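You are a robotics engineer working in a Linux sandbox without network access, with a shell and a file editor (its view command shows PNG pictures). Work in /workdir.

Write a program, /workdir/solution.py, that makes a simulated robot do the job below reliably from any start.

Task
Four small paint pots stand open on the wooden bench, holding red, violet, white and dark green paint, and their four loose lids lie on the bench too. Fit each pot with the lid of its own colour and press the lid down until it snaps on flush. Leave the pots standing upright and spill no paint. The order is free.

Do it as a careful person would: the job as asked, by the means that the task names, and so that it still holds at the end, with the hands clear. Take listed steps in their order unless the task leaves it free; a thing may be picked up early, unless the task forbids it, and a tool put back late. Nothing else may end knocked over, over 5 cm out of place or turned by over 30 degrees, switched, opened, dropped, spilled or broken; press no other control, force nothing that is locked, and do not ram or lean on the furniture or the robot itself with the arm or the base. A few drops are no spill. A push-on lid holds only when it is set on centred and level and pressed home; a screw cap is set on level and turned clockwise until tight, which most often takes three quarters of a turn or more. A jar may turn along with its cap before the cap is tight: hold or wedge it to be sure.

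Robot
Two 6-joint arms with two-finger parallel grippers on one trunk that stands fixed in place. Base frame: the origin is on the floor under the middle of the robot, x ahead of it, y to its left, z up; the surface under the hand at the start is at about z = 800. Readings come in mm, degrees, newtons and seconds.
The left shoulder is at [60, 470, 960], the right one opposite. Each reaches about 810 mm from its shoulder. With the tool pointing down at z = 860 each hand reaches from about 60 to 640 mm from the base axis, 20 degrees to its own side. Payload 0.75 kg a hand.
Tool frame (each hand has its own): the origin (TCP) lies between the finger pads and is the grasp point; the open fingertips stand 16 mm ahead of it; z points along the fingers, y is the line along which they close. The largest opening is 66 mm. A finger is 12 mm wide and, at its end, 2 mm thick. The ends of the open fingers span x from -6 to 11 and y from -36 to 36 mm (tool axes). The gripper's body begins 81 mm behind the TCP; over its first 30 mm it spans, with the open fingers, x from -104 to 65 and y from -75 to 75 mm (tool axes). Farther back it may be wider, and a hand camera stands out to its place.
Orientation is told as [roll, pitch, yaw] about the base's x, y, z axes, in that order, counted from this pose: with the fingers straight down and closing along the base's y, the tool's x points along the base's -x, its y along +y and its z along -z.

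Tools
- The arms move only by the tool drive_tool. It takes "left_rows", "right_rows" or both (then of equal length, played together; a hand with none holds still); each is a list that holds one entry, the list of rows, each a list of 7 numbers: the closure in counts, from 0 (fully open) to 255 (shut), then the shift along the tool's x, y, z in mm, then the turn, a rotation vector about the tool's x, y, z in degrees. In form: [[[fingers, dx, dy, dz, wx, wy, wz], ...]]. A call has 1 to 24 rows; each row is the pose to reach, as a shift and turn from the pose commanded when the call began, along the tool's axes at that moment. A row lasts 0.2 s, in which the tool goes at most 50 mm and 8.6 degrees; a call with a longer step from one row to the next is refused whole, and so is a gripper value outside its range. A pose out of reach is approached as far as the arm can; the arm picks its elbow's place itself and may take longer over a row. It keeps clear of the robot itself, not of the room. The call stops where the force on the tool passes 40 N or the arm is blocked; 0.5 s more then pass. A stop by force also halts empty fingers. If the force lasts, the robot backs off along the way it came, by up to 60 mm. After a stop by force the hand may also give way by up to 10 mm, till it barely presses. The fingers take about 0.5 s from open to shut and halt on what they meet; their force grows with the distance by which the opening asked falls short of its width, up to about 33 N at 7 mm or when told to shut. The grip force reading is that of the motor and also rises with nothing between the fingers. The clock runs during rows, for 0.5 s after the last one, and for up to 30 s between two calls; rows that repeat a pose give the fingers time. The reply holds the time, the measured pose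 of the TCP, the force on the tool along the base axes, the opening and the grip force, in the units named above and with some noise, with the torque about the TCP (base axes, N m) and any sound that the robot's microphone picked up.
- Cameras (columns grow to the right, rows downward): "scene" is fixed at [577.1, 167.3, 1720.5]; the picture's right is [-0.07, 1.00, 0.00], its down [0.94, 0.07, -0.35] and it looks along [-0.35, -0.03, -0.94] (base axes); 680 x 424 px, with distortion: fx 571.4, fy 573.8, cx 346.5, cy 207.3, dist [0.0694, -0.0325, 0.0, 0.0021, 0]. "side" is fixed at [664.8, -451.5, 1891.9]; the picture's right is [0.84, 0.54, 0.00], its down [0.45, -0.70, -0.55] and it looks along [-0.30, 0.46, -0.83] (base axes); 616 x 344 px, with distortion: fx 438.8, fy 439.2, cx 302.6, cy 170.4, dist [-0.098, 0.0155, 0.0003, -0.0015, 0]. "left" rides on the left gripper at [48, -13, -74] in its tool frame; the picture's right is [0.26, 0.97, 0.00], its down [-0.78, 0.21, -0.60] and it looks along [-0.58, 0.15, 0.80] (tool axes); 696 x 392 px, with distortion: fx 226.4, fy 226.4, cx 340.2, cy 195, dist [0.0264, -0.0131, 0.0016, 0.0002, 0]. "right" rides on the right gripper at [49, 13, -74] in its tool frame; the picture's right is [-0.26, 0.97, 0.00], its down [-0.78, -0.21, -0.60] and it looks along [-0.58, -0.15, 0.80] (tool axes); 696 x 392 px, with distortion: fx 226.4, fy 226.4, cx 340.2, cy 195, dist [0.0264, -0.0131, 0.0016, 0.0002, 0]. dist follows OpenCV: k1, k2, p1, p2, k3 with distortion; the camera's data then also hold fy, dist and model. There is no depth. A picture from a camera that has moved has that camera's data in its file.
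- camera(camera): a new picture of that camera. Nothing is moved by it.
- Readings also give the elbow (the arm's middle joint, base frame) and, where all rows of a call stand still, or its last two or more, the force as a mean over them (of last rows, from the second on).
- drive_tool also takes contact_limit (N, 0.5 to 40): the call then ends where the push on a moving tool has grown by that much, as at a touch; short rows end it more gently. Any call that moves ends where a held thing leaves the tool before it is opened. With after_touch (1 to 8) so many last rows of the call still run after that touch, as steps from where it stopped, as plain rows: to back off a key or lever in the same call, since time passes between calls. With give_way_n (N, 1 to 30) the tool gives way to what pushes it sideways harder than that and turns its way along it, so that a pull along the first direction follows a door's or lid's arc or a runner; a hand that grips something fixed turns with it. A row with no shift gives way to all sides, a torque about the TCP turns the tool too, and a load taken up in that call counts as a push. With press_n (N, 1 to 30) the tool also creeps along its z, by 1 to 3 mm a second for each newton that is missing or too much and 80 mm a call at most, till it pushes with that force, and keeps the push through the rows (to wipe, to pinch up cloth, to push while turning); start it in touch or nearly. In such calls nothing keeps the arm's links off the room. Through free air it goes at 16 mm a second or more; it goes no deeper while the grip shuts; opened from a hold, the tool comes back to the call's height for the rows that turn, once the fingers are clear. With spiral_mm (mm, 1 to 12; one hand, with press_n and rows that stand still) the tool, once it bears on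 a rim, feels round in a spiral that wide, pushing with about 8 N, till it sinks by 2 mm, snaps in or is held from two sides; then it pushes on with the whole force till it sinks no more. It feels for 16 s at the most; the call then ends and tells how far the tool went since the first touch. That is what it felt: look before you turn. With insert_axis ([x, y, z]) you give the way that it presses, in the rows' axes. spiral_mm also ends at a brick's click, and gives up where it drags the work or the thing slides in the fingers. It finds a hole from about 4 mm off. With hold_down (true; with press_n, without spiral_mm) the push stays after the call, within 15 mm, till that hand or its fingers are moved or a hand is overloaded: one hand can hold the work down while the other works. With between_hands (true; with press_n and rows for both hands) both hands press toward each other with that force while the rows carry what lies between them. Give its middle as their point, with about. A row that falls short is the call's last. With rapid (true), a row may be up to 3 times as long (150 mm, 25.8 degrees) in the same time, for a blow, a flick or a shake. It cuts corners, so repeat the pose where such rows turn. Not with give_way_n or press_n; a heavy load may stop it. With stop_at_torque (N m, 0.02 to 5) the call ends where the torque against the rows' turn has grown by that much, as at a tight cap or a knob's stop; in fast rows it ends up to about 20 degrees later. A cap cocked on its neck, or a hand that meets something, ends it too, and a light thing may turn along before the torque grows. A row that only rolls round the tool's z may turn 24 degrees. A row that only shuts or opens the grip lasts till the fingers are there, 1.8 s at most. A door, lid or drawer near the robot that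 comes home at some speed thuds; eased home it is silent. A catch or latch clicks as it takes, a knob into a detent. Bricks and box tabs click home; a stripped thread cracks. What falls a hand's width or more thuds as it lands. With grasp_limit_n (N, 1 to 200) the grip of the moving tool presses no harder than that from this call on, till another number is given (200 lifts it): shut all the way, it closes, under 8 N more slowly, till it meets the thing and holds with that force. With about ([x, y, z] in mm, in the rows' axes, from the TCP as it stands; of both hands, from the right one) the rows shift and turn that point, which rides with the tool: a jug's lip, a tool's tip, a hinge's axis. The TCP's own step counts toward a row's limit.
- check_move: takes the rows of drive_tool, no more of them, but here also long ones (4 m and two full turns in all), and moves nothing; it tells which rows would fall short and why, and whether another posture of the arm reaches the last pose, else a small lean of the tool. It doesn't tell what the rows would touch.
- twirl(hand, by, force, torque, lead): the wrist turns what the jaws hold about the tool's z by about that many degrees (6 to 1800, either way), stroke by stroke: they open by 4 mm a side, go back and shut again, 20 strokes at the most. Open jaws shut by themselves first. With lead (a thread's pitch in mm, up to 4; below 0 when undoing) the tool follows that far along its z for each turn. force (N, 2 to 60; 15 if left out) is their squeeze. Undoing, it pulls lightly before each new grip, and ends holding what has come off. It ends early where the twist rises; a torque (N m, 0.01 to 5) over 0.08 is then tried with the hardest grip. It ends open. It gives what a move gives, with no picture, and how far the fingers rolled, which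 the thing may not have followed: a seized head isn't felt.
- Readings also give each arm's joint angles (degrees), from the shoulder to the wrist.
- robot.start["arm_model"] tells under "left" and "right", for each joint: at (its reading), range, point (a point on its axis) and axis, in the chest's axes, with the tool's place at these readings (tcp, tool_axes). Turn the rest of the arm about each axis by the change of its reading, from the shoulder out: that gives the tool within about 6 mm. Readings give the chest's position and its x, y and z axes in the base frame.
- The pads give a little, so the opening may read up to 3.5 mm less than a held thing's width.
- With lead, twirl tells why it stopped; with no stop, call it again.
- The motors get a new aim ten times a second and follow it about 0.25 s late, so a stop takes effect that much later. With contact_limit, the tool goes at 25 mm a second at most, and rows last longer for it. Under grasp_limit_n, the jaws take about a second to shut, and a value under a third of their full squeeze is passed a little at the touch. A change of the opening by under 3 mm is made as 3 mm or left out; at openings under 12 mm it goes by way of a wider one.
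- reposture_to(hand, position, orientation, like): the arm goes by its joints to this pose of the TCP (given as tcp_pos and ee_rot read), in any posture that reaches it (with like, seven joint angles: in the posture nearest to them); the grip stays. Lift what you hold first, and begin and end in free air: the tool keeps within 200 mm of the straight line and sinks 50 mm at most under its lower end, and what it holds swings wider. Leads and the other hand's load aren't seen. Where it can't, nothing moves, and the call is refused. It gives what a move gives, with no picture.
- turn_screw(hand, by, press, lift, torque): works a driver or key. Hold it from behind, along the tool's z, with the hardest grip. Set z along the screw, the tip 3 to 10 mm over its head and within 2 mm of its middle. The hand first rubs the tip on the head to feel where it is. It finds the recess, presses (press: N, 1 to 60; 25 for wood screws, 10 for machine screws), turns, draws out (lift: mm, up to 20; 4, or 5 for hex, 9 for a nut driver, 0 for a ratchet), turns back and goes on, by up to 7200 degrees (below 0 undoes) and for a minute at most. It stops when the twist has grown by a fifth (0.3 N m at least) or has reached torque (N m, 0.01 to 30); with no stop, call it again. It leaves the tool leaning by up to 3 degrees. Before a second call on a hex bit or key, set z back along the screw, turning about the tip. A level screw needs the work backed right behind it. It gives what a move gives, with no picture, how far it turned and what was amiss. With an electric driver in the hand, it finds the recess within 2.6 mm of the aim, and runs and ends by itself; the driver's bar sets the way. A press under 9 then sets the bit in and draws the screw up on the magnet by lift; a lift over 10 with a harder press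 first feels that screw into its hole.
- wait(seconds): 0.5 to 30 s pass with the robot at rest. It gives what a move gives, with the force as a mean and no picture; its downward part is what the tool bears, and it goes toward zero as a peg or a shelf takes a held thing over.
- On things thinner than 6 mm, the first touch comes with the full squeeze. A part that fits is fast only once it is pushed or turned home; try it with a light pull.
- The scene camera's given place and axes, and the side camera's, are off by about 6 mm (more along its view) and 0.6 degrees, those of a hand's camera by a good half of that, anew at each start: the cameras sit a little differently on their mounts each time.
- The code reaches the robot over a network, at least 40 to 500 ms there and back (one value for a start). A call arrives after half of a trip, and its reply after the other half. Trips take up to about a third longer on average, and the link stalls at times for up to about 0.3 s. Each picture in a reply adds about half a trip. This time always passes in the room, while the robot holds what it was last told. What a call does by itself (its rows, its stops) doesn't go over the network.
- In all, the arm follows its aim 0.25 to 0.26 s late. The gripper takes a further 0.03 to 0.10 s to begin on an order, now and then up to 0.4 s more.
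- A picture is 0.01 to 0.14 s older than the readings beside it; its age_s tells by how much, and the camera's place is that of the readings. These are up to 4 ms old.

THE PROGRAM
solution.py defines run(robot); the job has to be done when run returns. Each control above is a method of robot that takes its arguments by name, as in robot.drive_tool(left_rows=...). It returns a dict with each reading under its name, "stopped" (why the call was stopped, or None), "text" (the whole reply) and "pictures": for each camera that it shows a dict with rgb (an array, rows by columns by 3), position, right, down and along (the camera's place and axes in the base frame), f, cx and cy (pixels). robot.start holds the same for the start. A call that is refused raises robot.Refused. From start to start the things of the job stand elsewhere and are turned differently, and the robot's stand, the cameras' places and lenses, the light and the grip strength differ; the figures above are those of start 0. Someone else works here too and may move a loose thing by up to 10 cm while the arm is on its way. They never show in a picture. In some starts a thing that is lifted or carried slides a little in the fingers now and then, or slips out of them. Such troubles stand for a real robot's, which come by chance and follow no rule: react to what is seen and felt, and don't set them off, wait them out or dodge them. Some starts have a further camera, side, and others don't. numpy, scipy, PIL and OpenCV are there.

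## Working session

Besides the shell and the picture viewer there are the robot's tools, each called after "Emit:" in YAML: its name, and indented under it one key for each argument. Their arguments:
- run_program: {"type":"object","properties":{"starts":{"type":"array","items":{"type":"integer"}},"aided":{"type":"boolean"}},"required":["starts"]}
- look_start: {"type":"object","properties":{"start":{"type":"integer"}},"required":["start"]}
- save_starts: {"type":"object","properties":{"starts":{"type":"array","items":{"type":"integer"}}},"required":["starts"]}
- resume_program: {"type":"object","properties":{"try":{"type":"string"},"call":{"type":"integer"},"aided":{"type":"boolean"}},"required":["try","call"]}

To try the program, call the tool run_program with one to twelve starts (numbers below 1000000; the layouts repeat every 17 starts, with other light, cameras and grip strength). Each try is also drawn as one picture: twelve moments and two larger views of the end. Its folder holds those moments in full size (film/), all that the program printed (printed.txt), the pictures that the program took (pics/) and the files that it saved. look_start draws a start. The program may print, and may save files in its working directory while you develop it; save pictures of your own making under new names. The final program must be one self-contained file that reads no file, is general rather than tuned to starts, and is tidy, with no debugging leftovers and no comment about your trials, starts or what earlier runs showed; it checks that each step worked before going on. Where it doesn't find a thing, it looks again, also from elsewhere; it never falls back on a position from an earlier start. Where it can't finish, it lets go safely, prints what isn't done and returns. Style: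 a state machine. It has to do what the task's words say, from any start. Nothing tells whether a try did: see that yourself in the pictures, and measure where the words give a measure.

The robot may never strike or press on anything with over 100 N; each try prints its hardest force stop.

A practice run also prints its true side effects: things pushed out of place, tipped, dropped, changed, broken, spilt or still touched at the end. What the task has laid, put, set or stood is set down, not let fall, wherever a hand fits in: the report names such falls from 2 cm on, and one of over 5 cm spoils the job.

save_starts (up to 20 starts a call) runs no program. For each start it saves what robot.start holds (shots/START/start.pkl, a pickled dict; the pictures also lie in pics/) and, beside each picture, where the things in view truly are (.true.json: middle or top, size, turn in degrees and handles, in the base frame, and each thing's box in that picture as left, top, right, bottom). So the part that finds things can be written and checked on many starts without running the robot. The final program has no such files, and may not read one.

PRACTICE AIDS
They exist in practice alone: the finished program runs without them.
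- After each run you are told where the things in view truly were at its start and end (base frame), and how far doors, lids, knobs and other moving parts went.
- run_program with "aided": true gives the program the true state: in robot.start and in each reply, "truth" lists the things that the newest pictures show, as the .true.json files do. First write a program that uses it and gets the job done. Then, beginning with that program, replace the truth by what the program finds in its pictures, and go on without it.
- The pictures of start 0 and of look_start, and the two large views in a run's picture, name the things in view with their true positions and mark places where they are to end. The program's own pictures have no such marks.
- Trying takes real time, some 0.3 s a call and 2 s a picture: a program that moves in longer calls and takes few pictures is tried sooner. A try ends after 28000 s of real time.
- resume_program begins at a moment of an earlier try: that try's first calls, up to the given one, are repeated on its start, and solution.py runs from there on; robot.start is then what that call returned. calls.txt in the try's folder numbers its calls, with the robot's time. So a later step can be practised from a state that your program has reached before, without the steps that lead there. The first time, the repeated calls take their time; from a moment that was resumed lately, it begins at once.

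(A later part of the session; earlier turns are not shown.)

```bash
cd /workdir && sed -n 420,730p solution.py
```

```text
    before, top, after = (slopes[np.arange(len(points)), best + k] for k in (-1, 0, 1))
    offsets = steps[best] + 0.125 * (after - before) / np.maximum(2 * top - before - after, 1e-6)
    seen = peaks.any(1) & (sample(view.free, grid).min(1) > 0)
    return pixels + np.where(seen, offsets, 0)[:, None] * normals, normals, seen * top / np.hypot(top, 3.0)


def fit_outline(views, shape, start, spread):
    """Pose of a shape whose outline meets the edges in the views, and the share that does in each."""
    rim = outline(shape.radius, 160)[0]
    values = np.zeros(6)
    for reach in (6, 3, 2, 2):
        edges = [find_edges(view, carry(nudged(start, values), rim), reach, shape.shade) for view in views]

        def gaps(values):
            points = carry(nudged(start, values), rim)
            return np.array([((view.project(points) - pixels) * normals).sum(1) for view, (pixels, normals, _) in zip(views, edges)])

        weights = np.array([weight for *_, weight in edges])
        values = robust_fit(lambda v: gaps(v).ravel(), values, spread, reach / 5, 3, weights.ravel() ** 2 / 4)
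    return nudged(start, values), ((np.abs(gaps(values)) < 1.0) * weights).mean(1)


# ---------------------------------------------------------------- finding things

@dataclass(frozen=True)
class Shape:
    """The top outline of a kind of thing."""
    name: str
    radius: float
    height: float
    shade: float  # how much its contrast in brightness counts when it is measured


LOOSE_LID = Shape("lid", LID_RADIUS, BENCH_Z + LID_HEIGHT, 1.0)
OPEN_POT = Shape("pot", POT_RADIUS, BENCH_Z + POT_HEIGHT, 0.0)
LIDDED_POT = Shape("lidded pot", LID_RADIUS, BENCH_Z + POT_HEIGHT + LID_HEIGHT - LID_OVERLAP, 1.0)

# Tints (log of red and of blue over green), counted from the tint of the bench.
TINTS = {"red": (0.95, 0.2), "violet": (-0.11, 0.68), "white": (-0.28, 0.24), "dark green": (-0.9, 0.07)}
WOOD_TINT = 0.2  # bare wood stays within this
# The same for the lit part of a lid's top, and the log of its brightness over the bench's.
LID_PAINTS = {"red": (0.79, 0.2, -0.6), "violet": (-0.11, 0.6, -0.5), "white": (-0.26, 0.27, 0.2), "dark green": (-0.69, 0.09, -0.9)}

# How far a fit may shift and turn a thing that stands on the bench; seen from close by, its size tells its distance.
LEVEL = [9, 9, 0.2, 0.01, 0.01, 9]
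LEVEL_CLOSE = [9, 9, 0.5, 0.2, 0.2, 9]


@dataclass
class Sighting:
    shape: Shape
    colour: str  # None for a tint that is none of the paints
    place: np.ndarray
    score: float


def level_grid(area, height, step=1.0):
    x, y = np.meshgrid(np.arange(area[0], area[1], step), np.arange(area[2], area[3], step), indexing="ij")
    return np.stack([x, y, np.full(x.shape, height)], -1)


def edge_map(views, grid):
    """Directions of the edges in colour (as complex numbers of twice the angle) on a level grid."""
    edges, cover = np.zeros(grid.shape[:2], complex), np.zeros(grid.shape[:2])
    for view in views:
        pixels = view.project(grid)
        flat = cv2.GaussianBlur(np.log(sample(view.rgb.astype(np.float32), pixels) + 8) @ contrast(0.1), (0, 0), 1.3)
        along_x, along_y = np.gradient(flat, axis=(0, 1))
        sight = view.pose[:3, 3] - grid
        sharpness = np.minimum(view.focus[0] * sight[..., 2] / (sight ** 2).sum(-1), 1.0) ** 2
        weight = cv2.erode(sample(view.free, pixels), np.ones((7, 7), np.uint8)) * sharpness
        edges += weight * ((along_x + 1j * along_y) ** 2).sum(-1) / ((along_x ** 2 + along_y ** 2).sum(-1) + 0.015 ** 2)
        cover += weight
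    return edges / (cover + 0.15)


def outline_peaks(views, shape, area, least_score=0.42):
    """Poses at which the views show the outline of a shape, the clearest first, each with its score."""
    margin = 34
    grid = level_grid(np.add(area, [-margin, margin, -margin, margin]), shape.height)
    edges = edge_map(views, grid)
    parts = edges.real.astype(np.float32), edges.imag.astype(np.float32)
    rim, normals = outline(shape.radius, 360)
    yaws, scores = np.arange(-45, 45, 7.5), []
    for yaw in yaws:
        x, y, _ = np.rint(rim @ turn(0, 0, yaw).T).astype(int).T + margin
        template = np.zeros((2 * margin + 1,) * 2, complex)
        np.add.at(template, (x, y), ((normals[:, 0] + 1j * normals[:, 1]) * np.exp(1j * np.radians(yaw))) ** 2 / len(rim))
        scores.append(sum(cv2.filter2D(part, -1, kernel.astype(np.float32)) for part, kernel in zip(parts, (template.real, template.imag))))
    inner = np.s_[margin:-margin, margin:-margin]
    best, turns = np.max(scores, 0)[inner], np.argmax(scores, 0)[inner]
    peaks = np.argwhere((best == ndimage.maximum_filter(best, 41)) & (best > least_score))
    found = [(flat_pose(*grid[inner][i, j], yaws[turns[i, j]]), best[i, j]) for i, j in peaks]
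    return sorted(found, key=lambda peak: -peak[1])


def tint(colour):
    logs = np.log(colour + 8.0)
    return logs[..., [0, 2]] - logs[..., [1]]


def colours_at(view, points):
    pixels = view.project(points.reshape(1, -1, 3))
    return sample(view.rgb, pixels)[sample(view.free, pixels) > 0].astype(float)


def bench_colour(view):
    wood = colours_at(view, level_grid((300, 530, -400, 500), BENCH_Z, 8.0))
    return np.median(wood, 0) if len(wood) > 20 else None


def tint_of(views, place):
    """Tint within an outline, counted from the bench's; darker pixels are preferred, as they do not glare."""
    inside = carry(place, level_grid((-14, 15, -14, 15), 0.0, 2.0))
    tints = []
    for view in views:
        seen, wood = colours_at(view, inside), bench_colour(view)
        if len(seen) > 80 and wood is not None:
            tints.append(tint(np.percentile(seen, 35, 0)) - tint(wood))
    return np.median(tints, 0) if tints else np.zeros(2)


def find_things(views, area):
    """The lids and pots that the views show in an area."""
    peaks = [(shape, place, score) for shape in (OPEN_POT, LIDDED_POT, LOOSE_LID) for place, score in outline_peaks(views, shape, area)]
    # The top of a lid on a pot can pass for a rim, and the paint in a pot for a lid on the bench.
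    precedence = {LIDDED_POT: 0.28, OPEN_POT: 0.2, LOOSE_LID: 0.0}
    peaks.sort(key=lambda peak: -peak[2] - precedence[peak[0]])
    found = []
    for shape, place, score in peaks:
        seen = tint_of(views, place)
        if np.linalg.norm(seen) > WOOD_TINT and all(distance(place, other.place) > 42 for other in found):
            colour = min(TINTS, key=lambda name: np.linalg.norm(seen - TINTS[name]))
            found.append(Sighting(shape, colour if np.linalg.norm(seen - TINTS[colour]) < np.linalg.norm(seen) else None, place, score))
    return found


def around(place, reach):
    x, y = np.rint(place[:2, 3])
    return x - reach, x + reach, y - reach, y + reach


def on_bench(lid):
    return lid[2, 3] < BENCH_Z + POT_HEIGHT / 2


def lies_flat(lid):
    return lid[2, 3] < LOOSE_LID.height + 3 and tilt_of(lid) < 3


def in_sight(view, place, radius):
    """The share of an outline that lies in a view and is not hidden by the hand."""
    return sample(view.free, view.project(carry(place, outline(radius + 3, 32)[0]))[None]).mean()


def measure_pot(views, place, least_sight=0.5):
    """Exact pose of an open pot's rim near a guess, or None unless every view that should show it does."""
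    views = [view for view in views if in_sight(view, place, POT_RADIUS) > least_sight]
    if not views:
        return None
    place = fit_outline(views, OPEN_POT, place, LEVEL)[0]
    agreed = all(outline_peaks([view], OPEN_POT, around(place, 2), 0.52 * in_sight(view, place, POT_RADIUS)) for view in views)
    return place if agreed else None


def measure_lid(view, place):
    """Exact pose of a level lid near a guess, turned as nearly like the guess as it can be, and the share of
    its outline that is seen; or None and 0. It may lie on top of another lid, or of a rim."""
    fits = []
    for rise in (0.0, 4.5):
        shape = replace(LOOSE_LID, height=(LOOSE_LID if on_bench(place) else LIDDED_POT).height + rise)
        for peak, _ in outline_peaks([view], shape, around(place, 10), least_score=0.35):
            start = min(quarters(peak), key=lambda turned: abs(pose_gap(place, turned)[5]))
            lid, shares = fit_outline([view], shape, start, LEVEL_CLOSE)
            fits.append((shares[0] - 0.02 * rise, lid, shares[0]))
    return max(fits, key=lambda fit: fit[0], default=(0, None, 0))[1:]


def is_underside(view, lid, suspected):
    """A lid's top is plain paint with a few chips; its underside is mottled all over, though glare may hide some of that."""
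    pixels = view.project(carry(lid, level_grid((-19, 19, -19, 19), 0.0, 0.6)))
    shades = cv2.GaussianBlur(np.log(sample(view.grey, pixels) + 8), (0, 0), 1.0)
    return np.mean(np.abs(shades - ndimage.median_filter(shades, 15)) > 0.1) > (0.19 if suspected else 0.27)


def paint_of(view, lid, colours):
    """Which of some colours a lid's top has, seen from close by and perhaps half in the hand's shadow."""
    seen, wood = colours_at(view, carry(lid, level_grid((-20, 21, -20, 21), 0.0, 2.0))), bench_colour(view)
    if len(seen) < 80 or wood is None:
        return None
    paint = np.percentile(seen, 65, 0)
    looks = np.r_[tint(paint) - tint(wood), np.log((paint.mean() + 8) / (wood.mean() + 8))]
    return min(colours, key=lambda colour: np.linalg.norm((looks - LID_PAINTS[colour]) * [1, 1, 0.25]))


class LidFace:
    """The pattern on a lid's top, by which the lid is followed between the fingers in any light."""

    STEP = 0.6

    def __init__(self, view, place):
        self.grid = self.level(LID_RADIUS + 1, LID_RADIUS + 1)
        pattern, seen = self.pattern(view, place, self.grid)
        self.inside = seen & ((np.abs(self.grid / (LID_RADIUS - 1.8)) ** SQUARENESS).sum(-1) < 1)
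        self.known = pattern * self.inside[..., None]

    def level(self, reach_x, reach_y):
        x, y = (self.STEP * (np.rint(reach / self.STEP) + 0.5) for reach in (reach_x, reach_y))
        return level_grid((-x + self.STEP / 2, x, -y + self.STEP / 2, y), 0.0, self.STEP)

    @staticmethod
    def pattern(view, place, grid):
        """Slopes of brightness in the plane of a lid, strong ones all alike, and where that plane is seen."""
        pixels = view.project(carry(place, grid))
        slopes = np.stack(np.gradient(cv2.GaussianBlur(np.log(sample(view.grey, pixels) + 8), (0, 0), 1.0)), -1)
        seen = sample(view.free, pixels) > 0
        return slopes / np.sqrt((slopes ** 2).sum(-1, keepdims=True) + 0.04 ** 2) * seen[..., None], seen

    def search(self, view, planes, reach_x, reach_y):
        """The best match within some reach of any of the given poses, in their planes."""
        wide = self.level(LID_RADIUS + 1 + reach_x, LID_RADIUS + 1 + reach_y)
        middle = (np.array(wide.shape[:2]) - self.grid.shape[:2]) / 2
        matches = []
        for plane in planes:
            scores = cv2.matchTemplate(self.pattern(view, plane, wide)[0], self.known, cv2.TM_CCORR)
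            shift = (np.unravel_index(scores.argmax(), scores.shape) - middle) * self.STEP
            matches.append((scores.max(), nudged(plane, [*shift, 0, 0, 0, 0])))
        return max(matches, key=lambda match: match[0])[1]

    def fit(self, view, guess):
        """Exact pose of the pattern near a guess, and how alike it is there (1 at most)."""
        def found(values):
            return self.pattern(view, nudged(guess, values), self.grid)[0][self.inside].ravel()

        known = self.known[self.inside]
        weights = np.repeat((known ** 2).sum(1), 2) / 30
        values = robust_fit(lambda v: found(v) - known.ravel(), np.zeros(6), [3, 3, 3, 2, 5, 5], 0.3, 9, weights, step=0.25)
        best = found(values)
        return nudged(guess, values), best @ known.ravel() / (np.linalg.norm(best) * np.linalg.norm(known) + 1e-9)

    def find_held(self, view, guess):
        """Pose of a lid between the fingers, where it can slide along its x and z and tip about its y; or None."""
        planes = [nudged(guess, [0, 0, depth, 0, tip, 0]) for depth, tip in product(range(-8, 9, 2), range(-36, 37, 4))]
        starts = guess, self.search(view, planes, 18, 4)
        place, likeness = max((self.fit(view, start) for start in starts), key=lambda match: match[1])
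        return place if likeness > 0.25 else None


def recognise(faces, view, guess, reach, least_score=0.47):
    """Which of a lid's four quarter turns shows within some reach of a guess, and its pose; or None twice."""
    tilts = (0, 0), (7, 0), (-7, 0), (0, 7), (0, -7)
    planes = [nudged(guess, [0, 0, depth, *tilt, yaw]) for depth, tilt, yaw in product(np.linspace(-0.7, 0.7, 7) * reach, tilts, (-6, 0, 6))]
    matches = [(face, *face.fit(view, face.search(view, planes, reach, reach))) for face in faces]
    *_, (_, _, second), (face, place, best) = sorted(matches, key=lambda match: match[2])
    return (face, place) if 2 * best - second > least_score else (None, None)


def solidity(views, grid, things):
    """For each point of a grid, the share of the views in which neither bare wood nor a known thing shows there."""
    rims = [carry(place, outline(LID_RADIUS + 1, 24)[0]) for place in things]
    solids = [np.r_[rim, rim * [1, 1, 0] + BENCH_Z * UP] for rim in rims]
    hits, cover = np.zeros((2, *grid.shape[:2]))
    for view in views:
        wood = bench_colour(view)
        if wood is not None:
            odd = np.linalg.norm(tint(cv2.GaussianBlur(view.rgb, (0, 0), 0.8)) - tint(wood), axis=2) > WOOD_TINT
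            local = [carry(inverse(view.pose), solid) for solid in solids]
            free = view.free > view.hidden_by([solid for solid in local if solid[:, 2].min() > 20], 2)
            pixels = view.project(grid)
            sharpness = np.minimum(view.focus[0] / np.linalg.norm(view.pose[:3, 3] - grid, axis=2), 1.0) ** 2
            weight = sample(free.astype(np.uint8), pixels) * sharpness
            hits += weight * sample(cv2.morphologyEx(odd.astype(np.float32), cv2.MORPH_CLOSE, np.ones((9, 9))), pixels)
            cover += weight
    return hits / (cover + 0.1)


def find_upright(views, earlier_views, things):
    """What has newly come to look most like a lid on its edge: its score and a level pose with y along its width."""
    grid = level_grid(BENCH_AREA, BENCH_Z + LID_RADIUS + 2, 2.0)
    solid = np.maximum(solidity(views, grid, things) ** 3 - solidity(earlier_views, grid, things) ** 3, 0)
    found = []
    for yaw in range(0, 180, 5):
        across, along, _ = np.abs(level_grid((-40, 41, -40, 41), 0.0, 2.0) @ turn(0, 0, yaw)).transpose(2, 0, 1)
        bar = (across < 3) & (along < 24)
        ends = (across < 6) & (along > 29) & (along < 38)
        sides = (across > 10) & (across < 18) & (along < 28)
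        scores = cv2.filter2D(solid, -1, bar / bar.sum() - ends / ends.sum() - sides / sides.sum())
        found.append((scores.max(), flat_pose(*grid[np.unravel_index(scores.argmax(), scores.shape)], yaw)))
    return max(found, key=lambda peak: peak[0])


def clutter(surveys, points):
    """The share of some points on the bench that is not bare wood, in the last survey that shows them; else all of it."""
    for views in reversed(surveys):
        shares = []
        for view in views:
            seen, wood = colours_at(view, points), bench_colour(view)
            if len(seen) > 0.7 * points[..., 0].size and wood is not None:
                shares.append(np.mean(np.linalg.norm(tint(seen) - tint(wood), axis=1) > WOOD_TINT))
        if shares:
            return np.median(shares)
    return 1.0


# ---------------------------------------------------------------- moving an arm

CLEAR_Z = 882.0  # the lowest point of a travelling hand stays above this


class Setback(Exception):
    """A step did not go as it should; the arm is at rest."""
```

```bash
cd /workdir && sed -n 730,1175p solution.py
```

```text
    """A step did not go as it should; the arm is at rest."""


class Arm:
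    """One arm, steered joint by joint.

    Friction keeps a joint still as long as its aim leads it by an amount within a band. To move, the aim
    leads by the band's edge; to stay, by its middle. The edges are learned from every move.
    """

    ROW_SHIFT, ROW_TURN, CALL_ROWS = 25.0, 7.0, 24
    STIFFNESS = np.array([1.5, 4.6, 4.0, 0.8, 1.0, 0.3])  # N m for each degree by which an aim leads

    def __init__(self, robot, hand):
        self.robot, self.hand = robot, hand
        self.side = 1 if hand == "left" else -1
        self.chain = Chain(robot.start, hand)
        self.calibration = Calibration(self.chain, inverse(self.chain.tool) @ View(robot.start["pictures"][hand]).pose)
        self.edges = np.array([[-0.2, -2.1, -1.2, -0.2, -0.35, -0.25], [0.2, -0.2, 0.0, 0.2, 0.4, 0.25]])
        self.bias = np.zeros(6)  # by how much the camera's given place differs from the arm's readings, in joint angles
        self.closure = 0
        self.grip = None  # pose of the held lid in the tool's frame
        self.face = None  # its LidFace, if its top faces the hand
        self.snapped = False
        self.at_home = False
        self.last_view = None
        self.read(robot.start)
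        self.aim = self.joints

    def joints_in(self, reply):
        """Joint angles from the tool's pose in a reply, which is told more finely than they are."""
        rotation = Rotation.from_euler("xyz", reply[self.hand + "_ee_rot"], degrees=True).as_matrix() @ TOOL_DOWN
        rough = np.array(reply[self.hand + "_joint angles"])[Chain.MOVING]
        return self.chain.approach(pose(reply[self.hand + "_tcp_pos"], rotation), rough)[0]

    def read(self, reply):
        self.joints = self.joints_in(reply)
        if reply.get("stopped"):
            self.aim = self.joints
        self.opening = reply[self.hand + "_gripper_width"]
        if self.grip is not None:
            self.listen(reply)
            if not self.holds_lid:
                raise Setback("the lid has slipped out of the fingers")

    def listen(self, reply):
        self.snapped |= any("heard" in line and "snap" in line for line in reply["text"].splitlines())

    def tool_at(self, joints):
        return self.calibration.tool(joints + self.bias)

    @property
    def tool(self):
        return self.tool_at(self.joints)

    @property
    def holds_lid(self):
        return self.closure > 0 and self.opening > LID_RADIUS + POT_RADIUS - 1.5

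    def load(self, joints):
        """How a posture scales each joint's band: the shoulder's grows with the reach."""
        tool = self.chain.forward(joints)[0]
        scale = np.ones(6)
        scale[1] = np.linalg.norm((carry(tool, np.array([0, 0, -100.0])) - self.chain.points[1])[:2]) / 420
        return scale

    def lead(self, joints, way):
        """By how much the aims have to lead for a way of -1 (down), 0 (still) or 1 (up) in each joint."""
        low, high = self.edges * self.load(joints)
        return (low + high) / 2 + (high - low) / 2 * way

    def send(self, aims):
        """Drive through joint aims, a row for each and more where they lie far apart. False on a stop."""
        spaced = [self.aim]
        for aim in aims:
            spaced += self.rows_between(spaced[-1], aim, 45.0, 8.2)
        self.at_home = False
        for first in range(1, len(spaced), self.CALL_ROWS):
            part = spaced[first:first + self.CALL_ROWS]
            steps = inverse(self.chain.forward(self.aim)[0]) @ self.chain.forward(np.array(part))[0]
            rows = [[self.closure, *step[:3, 3].tolist(), *turn_vector(step[:3, :3]).tolist()] for step in steps]
            reply = self.robot.drive_tool(**{self.hand + "_rows": [rows]})
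            self.aim = part[-1]
            self.read(reply)
            if reply["stopped"]:
                return False
        return True

    def rows_between(self, start, end, shift, angle=ROW_TURN):
        """Joint angles from one posture to another, spaced to fit into rows."""
        tools = self.chain.forward(np.linspace(start, end, 9))[0]
        gaps = np.array([pose_gap(a, b) for a, b in zip(tools, tools[1:])])
        count = 8 * max(np.linalg.norm(gaps[:, :3], axis=1).max() / shift, np.linalg.norm(gaps[:, 3:], axis=1).max() / angle)
        return list(np.linspace(start, end, int(count) + 2)[1:])

    def follow(self, postures, shift=ROW_SHIFT, touching=False):
        """Take the joints through postures and leave them at rest. False if the robot stopped on the way."""
        path = [self.joints]
        for posture in postures:
            path += self.rows_between(path[-1], posture, shift)
        ways = [np.clip((b - a) / 0.02, -1, 1) for a, b in zip(path, path[1:])]
        aims = [joints + self.lead(joints, way) for joints, way in zip(path[1:], ways)]
        if not self.send(aims + [aims[-1]] * 2 + [path[-1] + self.lead(path[-1], 0)]):
            return False
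        if touching:
            return True
        # A joint that went steadily one way at the end shows that edge of its band.
        travel = path[-1] - path[max(len(path) - 4, 0)]
        shown = (aims[-1] - self.joints) / self.load(self.joints)
        for k in np.flatnonzero((np.abs(travel) > 0.5) & (ways[-1] * np.sign(travel) == 1)):
            edge = int(travel[k] > 0)
            self.edges[edge, k] += np.clip(0.3 * (shown[k] - self.edges[edge, k]), -0.2, 0.2)
        return True

    def move(self, postures, shift=ROW_SHIFT):
        """Follow postures through free air. Friction alone can set off a force stop, so one is not final."""
        for _ in range(3):
            if self.follow(postures, shift):
                return
            nearest = np.argmin([np.abs(posture - self.joints).max() for posture in postures])
            postures = postures[min(nearest + 1, len(postures) - 1):]
        raise Setback("the arm is blocked")

    def swung(self, joints, height):
        """Posture in which the shoulder alone has taken the tool so much higher."""
        goal = self.tool_at(joints)[2, 3] + height
        joints = joints.copy()
        for _ in range(3):
            joints[1] += (goal - self.tool_at(joints)[2, 3]) / self.chain.forward(joints)[1][2, 1]
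        return joints

    def raised(self, joints, height):
        """Posture with the tool straight above its place; it tips with the shoulder, so the elbow stays bent."""
        swung = self.swung(joints, height)
        goal = pose(self.tool_at(joints)[:3, 3] + height * UP, self.tool_at(swung)[:3, :3])
        straight = self.joints_for(goal, swung)
        return swung if straight is None else straight

    def shortfall(self, joints):
        """By how much a posture is too low to travel over the pots."""
        points = OPEN_HAND if self.grip is None else np.vstack([OPEN_HAND, self.grip[:3, 3]])
        return max(CLEAR_Z - carry(self.tool_at(joints), points)[:, 2].min(), 0.0)

    def rise(self):
        height = self.shortfall(self.joints)
        if height > 8:
            self.move([self.raised(self.joints, height * part) for part in (0.1, 0.3, 0.6, 1.0)], 15)

    def travel(self, goal):
        """Go up, across and straight down to a posture."""
        self.rise()
        height = self.shortfall(goal)
        above = self.raised(goal, height)
        self.move([self.swung(joints, self.shortfall(joints)) for joints in np.linspace(self.joints, above, 7)[1:]])
        if height > 1:
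            self.move([self.raised(goal, height * part) for part in (0.6, 0.3, 0.0)], 12)

    def reach(self, tool):
        """Bring the tool to a pose close by, aiming off by as much as it falls short."""
        goal = aim = self.joints_for(tool, self.joints)
        if goal is None:
            raise Setback("the hand cannot get there")
        for _ in range(4):
            self.move([aim], 8)
            if np.abs(pose_gap(tool, self.tool)).max() < 1.2:
                return
            aim = aim + 0.8 * (goal - self.joints)

    def settle(self, posture):
        """Go slowly to a posture that lies a little beyond a touch."""
        self.follow([posture], 4, touching=True)

    def descend(self, tool, touching):
        """Come straight down on a pose from just above it; with touching, until the fingertips rest on the bench."""
        joints = self.joints_for(tool)
        if joints is None:
            raise Setback("the hand cannot get there")
        self.move([self.raised(joints, 8)], 6)
        if not touching:
            self.reach(tool)
            return
        if self.tool[2, 3] > tool[2, 3] + 16:
            raise Setback("something is in the way of the fingers")
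        for depth in (4.5, 8.5):
            if self.tool[2, 3] > tool[2, 3] + 1:
                self.settle(self.raised(joints, -depth))

    def bear(self, posture, force):
        """Push straight down from a posture, each joint taking its share. False on a stop.

        The push eases off within the same call, because a snap between two calls would not be heard.
        """
        torques = -force * self.chain.forward(posture)[1][2] * 180 / np.pi / 1000
        idle = posture + self.lead(posture, np.eye(6)[1] * np.sign(torques[1]))
        full, eased = (idle + share * torques / self.STIFFNESS for share in (1.0, 0.4))
        return self.send([*np.linspace(self.aim, full, 4)[1:], *[full] * 6, eased, eased])

    def landing(self, joints, goal):
        """Posture in which the shoulder alone has brought the held lid down to the height of a goal."""
        for _ in range(2):
            joints = self.swung(joints, goal[2, 3] - (self.tool_at(joints) @ self.grip)[2, 3])
        return joints

    def line_up(self, goal):
        """Trim the wrist, which has the least friction, until the held lid will land on a goal just below it."""
        def error(joints):
            return pose_gap(goal, self.tool_at(self.landing(joints, goal)) @ self.grip)[[0, 1, 5]]

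        def within(tolerance):
            miss = error(self.joints)
            return np.hypot(*miss[:2]) < tolerance and abs(miss[2]) < 1 + tolerance

        for attempt in range(10):
            if within(0.3 + 0.04 * attempt):
                self.look()
                if within(0.6 + 0.04 * attempt):
                    return
            start, miss = self.joints, error(self.joints)
            slopes = np.transpose([error(start + 0.1 * step) - miss for step in np.eye(6)[3:]]) / 0.1
            trim = np.r_[0, 0, 0, -np.linalg.solve(slopes, miss)]
            trim[np.abs(trim) < [0, 0, 0, 0.05, 0.05, 0.6]] = 0
            gap = (self.tool_at(start + trim) @ self.grip)[2, 3] - goal[2, 3]
            self.follow([start + trim if 3.5 < gap < 11 else self.swung(start + trim, 7 - gap)], 2)

    def relax(self):
        """Stop pushing."""
        self.send([self.joints + self.lead(self.joints, 0)] * 2)

    def set_fingers(self, closure):
        self.closure = closure
        self.send([self.aim] * 3)

    def let_go(self):
        self.grip = self.face = None
        self.snapped = False
        self.set_fingers(0)

    def home(self):
        """Go to the waiting pose beside the work, where the commanded pose becomes exactly known."""
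        self.rise()
        position = [250.0, self.side * 420.0, 1060.0]
        self.aim = self.chain.approach(pose(position, TOOL_DOWN), [15.0, -10, 100, 0, 90, 15])[0]
        self.read(self.robot.reposture_to(hand=self.hand, position=position, orientation=[0.0, 0.0, 0.0],
                                          like=np.insert(self.aim, 2, 0.0).tolist()))
        self.at_home = True

    def joints_for(self, tool, guess=None):
        """Posture for a pose of the tool, within the joints' ranges; or None."""
        if guess is None:
            bearing = np.degrees(np.arctan2(*(tool[:2, 3] - self.chain.points[1, :2])[::-1]))
            guess = [-self.side * bearing, 25, 65, 0, 75, (self.side * (azimuth_of(tool) - bearing) + 180) % 360 - 180]
        joints = self.calibration.joints_for(tool, guess)
        low, high = self.chain.limits
        return joints - self.bias if joints is not None and np.all((joints > low + 8) & (joints < high - 8)) else None

    def mask_hand(self, view, grip=None):
        """Mark what the fingers hide in a view, and what a lid with that pose in the tool's frame hides."""
        solids = [finger_points(side, self.opening) for side in (1, -1)]
        if grip is not None:
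            rim = outline(LID_RADIUS + 1, 24)[0]
            solids.append(carry(grip, np.r_[rim, rim - LID_HEIGHT * UP]))
        view.free = 1 - view.hidden_by([carry(inverse(self.calibration.seat()), solid) for solid in solids], 4)

    def look(self):
        """A picture from the hand at rest. If it holds a lid, the lid is found anew between the fingers."""
        self.read(self.robot.wait(seconds=0.5))
        reply = self.robot.camera(camera=self.hand)
        view = View(reply["pictures"][self.hand])
        view.joints = self.chain.approach(view.pose @ inverse(self.calibration.read_seat), self.joints)[0]
        self.bias = view.joints - self.joints
        view.pose = self.tool @ self.calibration.seat()
        self.mask_hand(view)
        if self.face is not None:
            self.listen(reply)
            lid = self.face.find_held(view, self.tool @ self.grip)
            if lid is None:
                raise Setback("the lid is not seen between the fingers")
            self.grip = inverse(self.tool) @ lid
            self.mask_hand(view, self.grip)
        self.last_view = view
        return view


# ---------------------------------------------------------------- planning

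LEANS = (0, 8, 16, 24, 30, 36, 42, -12, -24, -34)
MEETING_POINT = (335.0, 0.0, 1025.0)
MIDDLE = flat_pose(330, 0, LOOSE_LID.height, 45)  # both hands reach the bench here

# x, y, z, azimuth, lean and bank of the left hand's survey poses; the right hand's are their mirror images.
SURVEY = ((380, 230, 1030, 0, 0, 0), (420, 310, 980, 0, 18, 0), (410, 260, 980, 25, 0, 0), (420, 230, 980, 0, 0, 15),
          (380, 180, 960, 0, -8, 0), (400, 170, 980, 10, 5, -15), (440, 140, 990, -10, 15, 0), (380, 120, 990, -45, 0, 0),
          (470, 80, 960, -40, 25, 0), (430, 220, 970, -105, 0, 0))
SECOND_SURVEY = ((320, 90, 1010, -20, 0, 0), (310, 330, 1010, 0, -10, 0), (450, 460, 1030, 0, 0, 0), (520, 300, 1000, 20, 10, 0),
                 (490, 170, 980, -60, 15, 0), (420, 30, 980, -50, 22, 0), (380, 160, 1000, 70, 0, 0))


def survey_postures(arm, poses):
    tools = [pose((x, arm.side * y, z), attitude(arm.side * azimuth, lean) @ turn(arm.side * bank, 0, 0))
             for x, y, z, azimuth, lean, bank in poses]
    return [joints for joints in map(arm.joints_for, tools) if joints is not None and joints[2] > 35]


def planned_grip(lean):
    """Pose of a lid in the tool's frame when leaning fingers take it with their lowest corners on the bench."""
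    contact = np.array([1 + lean / 12, 0, TIP_Z - LID_HEIGHT / 2 + abs(lean) / 20])
    rotation = attitude(0, lean)
    return inverse(pose(-LID_HEIGHT / 2 * UP - rotation @ contact, rotation))


def clearance(tool, pots, hand=OPEN_HAND):
    """Least gap between the gripper and the pots, or between its body and the bench."""
    points = carry(tool, hand)
    gaps = [np.maximum(np.linalg.norm(points[:, :2] - pot[:2, 3], axis=1) - LID_RADIUS - 2, points[:, 2] - LIDDED_POT.height).min()
            for pot in pots]
    return min(gaps + [points[hand[:, 2] < -40, 2].min() - BENCH_Z])


@dataclass
class Station:
    """A posture that brings a held lid to a pose, and how awkward it is."""
    joints: np.ndarray
    lid: np.ndarray
    cost: float


@dataclass
class Plan:
    """How a lid is to be taken, and how awkward that is."""
    colour: str
    arm: Arm
    lean: float
    cost: float
    relay: bool = False  # only lay the lid down in the middle, from where it is easier to take to its pot


def cost_of(station):
    return np.inf if station is None else station.cost


def best_station(arm, grip, place, pots, side_cost=lambda lid: 0.0):
    """The easiest of the four ways in which a hand can bring a lid to a place; or None."""
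    stations = []
    for lid in quarters(place):
        tool = lid @ inverse(grip)
        joints = arm.joints_for(tool)
        gap = clearance(tool, [pot for pot in pots if distance(pot, place) > 40])
        if joints is not None and joints[2] > 15 and gap > 4:
            strain = np.maximum([(60 - joints[2]) / 12, abs(joints[3]) / 40, (abs(joints[5]) - 60) / 80, (20 - gap) / 8], 0)
            stations.append(Station(joints, lid, (strain ** 2).sum() + side_cost(lid)))
    return min(stations, key=lambda station: station.cost, default=None)


def fingertip_path(arm, places, pots):
    """Postures that take the shut fingertips through some places, leaning clear of the pots; or None."""
    options = []
    for azimuth, lean in product(range(0, 360, 15), range(0, 43, 6)):
        tools = [nudged(pose(place[:3, 3], attitude(azimuth, lean)), [0, 0, -TIP_Z, 0, 0, 0]) for place in places]
        gap = min(clearance(tool, pots, SHUT_HAND) for tool in tools)
        if gap > 4:
            options.append((min(gap, 16) - lean / 8, tools))
    for _, tools in sorted(options, key=lambda option: -option[0]):
        postures = [arm.joints_for(tool) for tool in tools]
        if all(joints is not None and joints[2] > 25 and abs(joints[5]) < 130 for joints in postures):
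            return postures
    return None


def pinch(arms, place, pots):
    """The arm, its posture and its lean that take an upright lid by its two ends, clear of the pots."""
    options = []
    for arm, turned, lean in product(arms, quarters(shifted(place, -4 * UP))[::2], LEANS):
        tool = turned @ inverse(planned_grip(lean))
        joints = arm.joints_for(tool)
        gap = min(clearance(tool, pots, hand) for hand in (OPEN_HAND, hand_points(2 * LID_RADIUS)))
        if joints is not None and joints[2] > 25 and abs(joints[5]) < 150 and gap > -3:
            options.append((abs(lean) / 8 + abs(joints[5]) / 60 - min(joints[2], 60) / 10 - min(gap, 12), arm, joints, lean))
    if not options:
        raise Setback("no hand can get at the upright lid")
    return min(options, key=lambda option: option[0])[1:]


def tip_spots(lid):
    """The places beside a lid where the open fingertips come down."""
    return carry(lid, np.concatenate([level_grid((-10, 11, side * 34 - 5, side * 34 + 6), -4.0, 1.5) for side in (1, -1)]))


def ground_under(place, lid):
    """The bench that a lid will cover at a place, but for what it hides where it lies now."""
    points = carry(place, level_grid((-30, 31, -30, 31), -LID_HEIGHT, 3.0))
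    return points[np.linalg.norm(points[..., :2] - lid[:2, 3], axis=-1) > 36]


def on_top(pot):
    """Pose of a lid that closes a pot."""
    return flat_pose(*pot[:2, 3], LIDDED_POT.height, yaw_of(pot))


def lookouts(arm, joints, place, shape):
    """Postures above a working posture that show a thing well: from one side, from the other and from the middle."""
    working = arm.tool_at(joints)
    frame = turn(0, 0, azimuth_of(working))
    trial = copy(arm.last_view)
    arm.mask_hand(trial, arm.grip)
    least_bend = min(joints[2] - 4, 43)
    postures = []
    for offsets in ((45, 65, 85), (-45, -65, -85), (-20, 0, 20)):
        options = []
        for sideways, ahead, height, tip in product(offsets, (-70, -45, -20, 0, 20), (0, 30, 60), (-8, 0, 10, 20)):
            position = np.r_[place[:2, 3], CLEAR_Z + 30 + height] + frame @ [ahead, sideways, 0]
            tool = pose(position, working[:3, :3] @ turn(0, tip, 0))
            trial.pose = tool @ arm.calibration.seat()
            sight = trial.pose[:3, 3] - place[:3, 3]
            options.append((in_sight(trial, place, shape.radius + 1) ** 4 * sight[2] / np.linalg.norm(sight) ** 1.5, tool))
        for _, tool in sorted(options, key=lambda option: -option[0]):
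            posture = arm.joints_for(tool)
            if posture is not None and posture[2] > least_bend and abs(posture[5] - joints[5]) < 90:
                postures.append(posture)
                break
    return postures or [arm.raised(joints, arm.shortfall(joints) + 20)]


def meeting(giver, taker):
    """Postures in which two hands face each other over the bench's front, the second one standing off from the lid
    that the first one holds; and the pose of that lid as the second one will take it."""
    guess = [45, 22, 120, 125, 64, 0]
    options = []
    for swing, roll in product((90, 75, 60), (0, 90, 180, 270)):
        offered = pose(MEETING_POINT, turn(-giver.side * swing, 0, 0) @ TOOL_DOWN @ turn(0, 0, roll))
        for lid in quarters(nudged(offered @ giver.grip, [0, 0, -LID_HEIGHT, 180, 0, 0]))[1::2]:
            first, second = giver.joints_for(offered, guess), taker.joints_for(facing(lid, 60), guess)
            if first is not None and second is not None:
                cost = sum((joints[3] / 120) ** 2 + (40 / joints[4]) ** 2 + (joints[5] / 120) ** 2 + arm.shortfall(joints) / 10
                           for arm, joints in ((giver, first), (taker, second)))
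                options.append((cost, first, second, lid))
    if not options:
        raise Setback("the hands cannot meet")
    return min(options, key=lambda option: option[0])[1:]


def facing(lid, standoff):
    """Pose of a tool that is square to a lid and stands off from the grasp."""
    return nudged(lid @ inverse(planned_grip(0)), [0, 0, -standoff, 0, 0, 0])


# ---------------------------------------------------------------- what is known
```

```bash
cd /workdir && sed -n 1175,1470p solution.py
```

```text
# ---------------------------------------------------------------- what is known

class Bench:
    """Where the pots and the loose lids were last seen."""

    def __init__(self):
        self.pots, self.lids = {}, {}  # by colour
        self.faces = {}  # the tops of the lids that have been handled, each in its four quarter turns
        self.closed = set()
        self.surveys = {}  # for each hand that is calibrated, its sets of views of the bench in their order
        self.decoys = []  # places where something only looked like a pot or a lid

    def is_adrift(self, colour):
        """A lid that has been handled and is not home may lie on any pot, or upside down with its colour faded."""
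        return colour in self.faces and colour not in self.closed

    def stray(self, colour):
        """Whose lid it most likely is that lies upside down where the one of this colour was expected."""
        return min(filter(self.is_adrift, COLOURS), key=lambda other: (other != colour, other in self.lids), default=colour)

    def correct(self, expected, colour, lid):
        """One lid has turned up in the place of another, which may still lie beneath it."""
        if self.is_adrift(expected) or not self.is_adrift(colour):
            del self.lids[expected]
        self.lids[colour] = lid

    def recognise_any(self, colour, view, guess, reach):
        """The top of a lid that is adrift, most likely the one of this colour."""
        for other in sorted(filter(self.is_adrift, COLOURS), key=lambda other: other != colour):
            face, lid = recognise(self.faces[other], view, guess, reach, least_score=0.38)
            if face:
                return face, lid
        raise Setback(f"the top of the {colour} lid is not seen")

    def could_be_pot(self, seen, colour):
        return seen.colour == colour and (seen.shape is OPEN_POT or seen.shape is LIDDED_POT and not self.is_adrift(colour))

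    def could_be_lid(self, seen, colour):
        if any(distance(seen.place, lid) < 25 for other, lid in self.lids.items() if other != colour):
            return False
        if self.is_adrift(colour):
            return seen.shape is LOOSE_LID or seen.shape is LIDDED_POT and seen.colour == colour
        return seen.shape is LOOSE_LID and seen.colour == colour

    def update(self, known, colour, sightings):
        def merit(seen):
            unmoved = colour in known and distance(seen.place, known[colour]) < 25
            doubts = sum(distance(seen.place, decoy) < 25 for decoy in self.decoys)
            return seen.score + 0.3 * (seen.colour == colour) + unmoved - 0.3 * doubts

        near = [seen for seen in sightings if colour not in known or distance(seen.place, known[colour]) < 130]
        best = max(near, key=merit, default=None)
        if best is not None and (merit(best) > 0.35 or best.colour == colour and best.score > 0.6):
            known[colour] = best.place

    def note(self, sightings):
        for colour in sorted(COLOURS, key=lambda colour: colour not in self.lids):
            self.update(self.pots, colour, [seen for seen in sightings if self.could_be_pot(seen, colour)])
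            if colour not in self.closed:
                self.update(self.lids, colour, [seen for seen in sightings if self.could_be_lid(seen, colour)])

    def note_surveys(self):
        """Take in what the last surveys show. While no lid has been handled, all else that looks like one is a decoy."""
        sightings = [seen for surveys in self.surveys.values() for seen in find_things(surveys[-1], BENCH_AREA)]
        self.note(sightings)
        if not self.faces:
            known = [*self.pots.values(), *self.lids.values()]
            self.decoys += [seen.place for seen in sightings if all(distance(seen.place, place) > 25 for place in known)]

    def upright_lid(self):
        """Level pose of a lid that the last three surveys show on its edge."""
        things = [*self.pots.values(), *self.lids.values()]
        score, place = max((find_upright(sum(surveys[-3:], []), surveys[0], things) for surveys in self.surveys.values()),
                           key=lambda peak: peak[0])
        if score < 0.5:
            raise Setback("no lid is seen on its edge")
        return place

    def pick_station(self, arm, lean, colour):
        return best_station(arm, planned_grip(lean), self.lids[colour], self.pots.values(),
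                            lambda lid: 12 * clutter(self.surveys[arm.hand], tip_spots(lid)) if on_bench(lid) else 0.0)

    def pot_station(self, arm, grip, pot):
        return best_station(arm, grip, on_top(pot), self.pots.values())

    def bare_station(self, arm, grip, near, onward):
        """An easy way to lay a lid on bare bench close to a place, where it suits an onward plan; or None."""
        pots = list(self.pots.values())
        taken = pots + list(self.lids.values())
        spots = [flat_pose(x, y, LOOSE_LID.height, yaw) for x, y, yaw in product(range(310, 470, 25), range(-350, 351, 25), (0, 45))]
        stations = []
        for spot in sorted(spots, key=lambda spot: distance(spot, near)):
            room = min((distance(spot, place) for place in taken), default=np.inf)
            if len(stations) < 50 and room > 72:
                litter = clutter(self.surveys[arm.hand], level_grid(around(spot, 42), BENCH_Z, 3.0))
                pickup = min(cost_of(best_station(onward.arm, planned_grip(onward.lean), spot, pots)), 20)
                cost = 30 * litter + 2 * pickup + distance(spot, near) / 30 + max(90 - room, 0) / 6
                station = best_station(arm, grip, spot, pots, lambda lid: cost)
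                stations += [station] if station else []
        return min(stations, key=lambda station: station.cost, default=None)

    def way_out(self, colour, arms):
        """An arm, its postures and the place to which they draw a lid that cannot be gripped where it lies; or None."""
        lid, pots = self.lids[colour], list(self.pots.values())
        options = []
        for arm, bearing, length in product(arms, range(0, 360, 20), (60, 100)):
            places = [shifted(lid, turn(0, 0, bearing) @ [step, 0, 0]) for step in range(0, length + 1, 20)]
            if all(distance(place, pot) > min(distance(lid, pot) - 2, 50) for place, pot in product(places, pots)):
                pickup = min(cost_of(best_station(arm, planned_grip(lean), places[-1], pots)) for lean in (0, 24))
                litter = max(clutter(self.surveys[arm.hand], ground_under(place, lid)) for place in places[2:])
                options.append((min(pickup, 20) + 200 * litter + distance(places[-1], MIDDLE) / 30 + length / 20, arm, places))
        for _, arm, places in sorted(options, key=lambda option: option[0]):
            postures = fingertip_path(arm, places, pots)
            if postures:
                return arm, postures, places[-1]
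        return None


# ---------------------------------------------------------------- the job

class Job:
    """The state machine. Each state is a method that does one step, checks it and returns the next state."""

    PICKS, SEARCHES, DRAGS, TOPPLES = 14, 3, 4, 3  # for each colour
    LANDINGS, SETBACKS = 7, 40
    PRESS_FORCES = (8, 14, 20, 26, 32, 38, 44)
    SUNK, SEATED = -4.0, 2.0  # between these heights, counted from a closed lid's, a lid has gone over the rim

    def __init__(self, robot):
        self.robot = robot
        self.arms = [Arm(robot, hand) for hand in HANDS]
        self.bench = Bench()
        self.count = Counter()
        self.doubts = {}  # by colour
        self.plan = self.colour = None
        self.station = None  # for the lid on the bench or on its pot, whichever comes next
        self.pot = None  # exact pose of the pot, as the working hand measured it

    def run(self):
        state = self.prepare
        while state:
            try:
                state = state()
            except (Setback, self.robot.Refused) as reason:
                print(f"{state.__name__}: {reason}")
                state = self.recover if self.allows("setback", self.SETBACKS + 5) else None
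        for colour in COLOURS:
            if colour not in self.bench.closed:
                print(f"Not done: the {colour} pot is not closed.")
            elif colour in self.doubts:
                print(f"Not sure: the {colour} lid {self.doubts[colour]}.")

    def allows(self, what, limit):
        self.count[what] += 1
        return self.count[what] <= limit

    @property
    def other(self):
        return self.arms[self.arm is self.arms[0]]

    @property
    def calibrated(self):
        return [arm for arm in self.arms if arm.hand in self.bench.surveys]

    def use(self, arm):
        self.arm = arm
        if not self.other.at_home:
            self.other.home()

    def tour(self, postures):
        views = []
        for posture in postures:
            self.arm.travel(posture)
            views.append(self.arm.look())
        return views

    def survey(self, postures):
        """A tour whose views are kept, to tell where the bench is bare."""
        views = self.tour(postures)
        self.bench.surveys[self.arm.hand].append(views)
        return views

    def lose(self, known, what):
        self.bench.decoys.append(known.pop(self.colour))
        return Setback(f"the {self.colour} {what} is not where it was seen")

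    def has_moved(self, known, views):
        """Take in close views of the present lid or pot and of its surroundings."""
        expected = known[self.colour]
        self.bench.note(find_things(views, around(expected, 140)))
        return distance(known[self.colour], expected) > 20

    def examine_lid(self, view):
        """Exact pose of the lid below the hand, its face unless it lies upside down, and whether all of it shows."""
        bench, expected = self.bench, self.station.lid
        handled = self.colour in bench.faces
        face, lid = recognise(bench.faces[self.colour], view, expected, 9) if handled else (None, None)
        askew = face and not lies_flat(lid)
        lid, share = (lid, 1.0) if askew else measure_lid(view, expected)
        if lid is None:
            raise self.lose(bench.lids, "lid")
        overturned = not face and is_underside(view, lid, suspected=handled)
        colour = bench.stray(self.colour) if overturned else paint_of(view, lid, set(COLOURS) - bench.closed) or self.colour
        if colour != self.colour:
            bench.correct(self.colour, colour, lid)
            raise Setback(f"the {colour} lid lies where the {self.colour} one was expected")
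        if overturned or askew:
            return lid, face, True
        whole = share > 0.7
        if face and whole or not handled:
            bench.faces[colour] = [LidFace(view, turned) for turned in quarters(lid)]
        return lid, LidFace(view, lid), whole

    def lid_height(self):
        """How far the held lid stands above a closed one."""
        return (self.arm.tool @ self.arm.grip)[2, 3] - LIDDED_POT.height

    def is_cocked(self):
        return tilt_of(self.arm.tool @ self.arm.grip) > 5.5

    def is_seated(self):
        return self.SUNK <= self.lid_height() <= self.SEATED and not self.is_cocked()

    def has_slid(self):
        """Whether the held lid has shifted so far between the fingers that it needs a new grip."""
        slip = pose_gap(np.eye(4), inverse(planned_grip(self.plan.lean)) @ self.arm.grip)
        return slip[2] < -4.5 or np.abs(slip[:3]).max() > 8 or np.abs(slip[3:]).max() > 12

    def lower_lid(self, depth):
        self.arm.settle(self.arm.landing(self.arm.joints, shifted(self.station.lid, -depth * UP)))

    def ways(self, colour):
        """Each hand at each lean; a way that has been tried on this lid counts as harder."""
        return [Plan(colour, arm, lean, abs(lean) / 20 + 1.5 * (lean < 0) + 0.5 * self.count[colour, arm.hand, lean])
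                for arm, lean in product(self.calibrated, LEANS)]

    def delivery_cost(self, way):
        return cost_of(self.bench.pot_station(way.arm, planned_grip(way.lean), self.bench.pots[way.colour]))

    def onward_plan(self, colour):
        """The easiest way to take a lid from the middle to its pot."""
        plans = self.ways(colour)
        for plan in plans:
            plan.cost += cost_of(best_station(plan.arm, planned_grip(plan.lean), MIDDLE, [])) + self.delivery_cost(plan)
        return min(plans, key=lambda plan: plan.cost)

    def plans(self, colour):
        """All ways to take a lid to its pot, straight or by way of the middle."""
        relay = self.onward_plan(colour).cost + 2.5 + 2 * self.count["relay", colour]
        plans = []
        for way in self.ways(colour):
            pick = way.cost + cost_of(self.bench.pick_station(way.arm, way.lean, colour))
            plans += [replace(way, cost=pick + self.delivery_cost(way)), replace(way, cost=pick + relay, relay=True)]
        return [plan for plan in plans if plan.cost < np.inf]

    def align_hands(self):
        """Make the hands agree on where the things stand that they have both seen."""
        left, right = (find_things(self.bench.surveys.get(hand, [[]])[-1], BENCH_AREA) for hand in HANDS)
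        gaps = [pose_gap(first.place, second.place)[:3] for first, second in product(left, right)
                if (first.shape, first.colour) == (second.shape, second.colour) and distance(first.place, second.place) < 45]
        for arm in self.arms if gaps else []:
            arm.calibration.move_by(arm.side * np.median(gaps, 0) / 2)

    def aim_at_pot(self):
        grip = planned_grip(self.plan.lean) if self.arm.grip is None else self.arm.grip
        self.station = self.bench.pot_station(self.arm, grip, self.bench.pots[self.colour] if self.pot is None else self.pot)
        if self.station is None:
            raise Setback(f"the hand cannot bring the {self.colour} lid to its pot")

    def aim_at_lid(self):
        self.station = self.bench.pick_station(self.arm, self.plan.lean, self.colour)
        if self.station is None:
            raise Setback(f"the hand cannot get at the {self.colour} lid")

    # ---- states

    def prepare(self):
        """Survey the bench with each hand; the same pictures show how that hand truly stands."""
        for arm in self.arms:
            if not arm.at_home:
                arm.home()
        for arm, poses in product(self.arms, (SURVEY, SECOND_SURVEY)):
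            if arm.hand not in self.bench.surveys:
                self.use(arm)
                for view in self.tour(survey_postures(arm, poses)):
                    arm.calibration.add(view)
                if arm.calibration.solve():
                    self.bench.surveys[arm.hand] = [list(arm.calibration.views)]
        if not self.bench.surveys:
            raise Setback("the bench is not recognised")
        self.align_hands()
        self.bench.note_surveys()
        return self.choose

    def choose(self):
```

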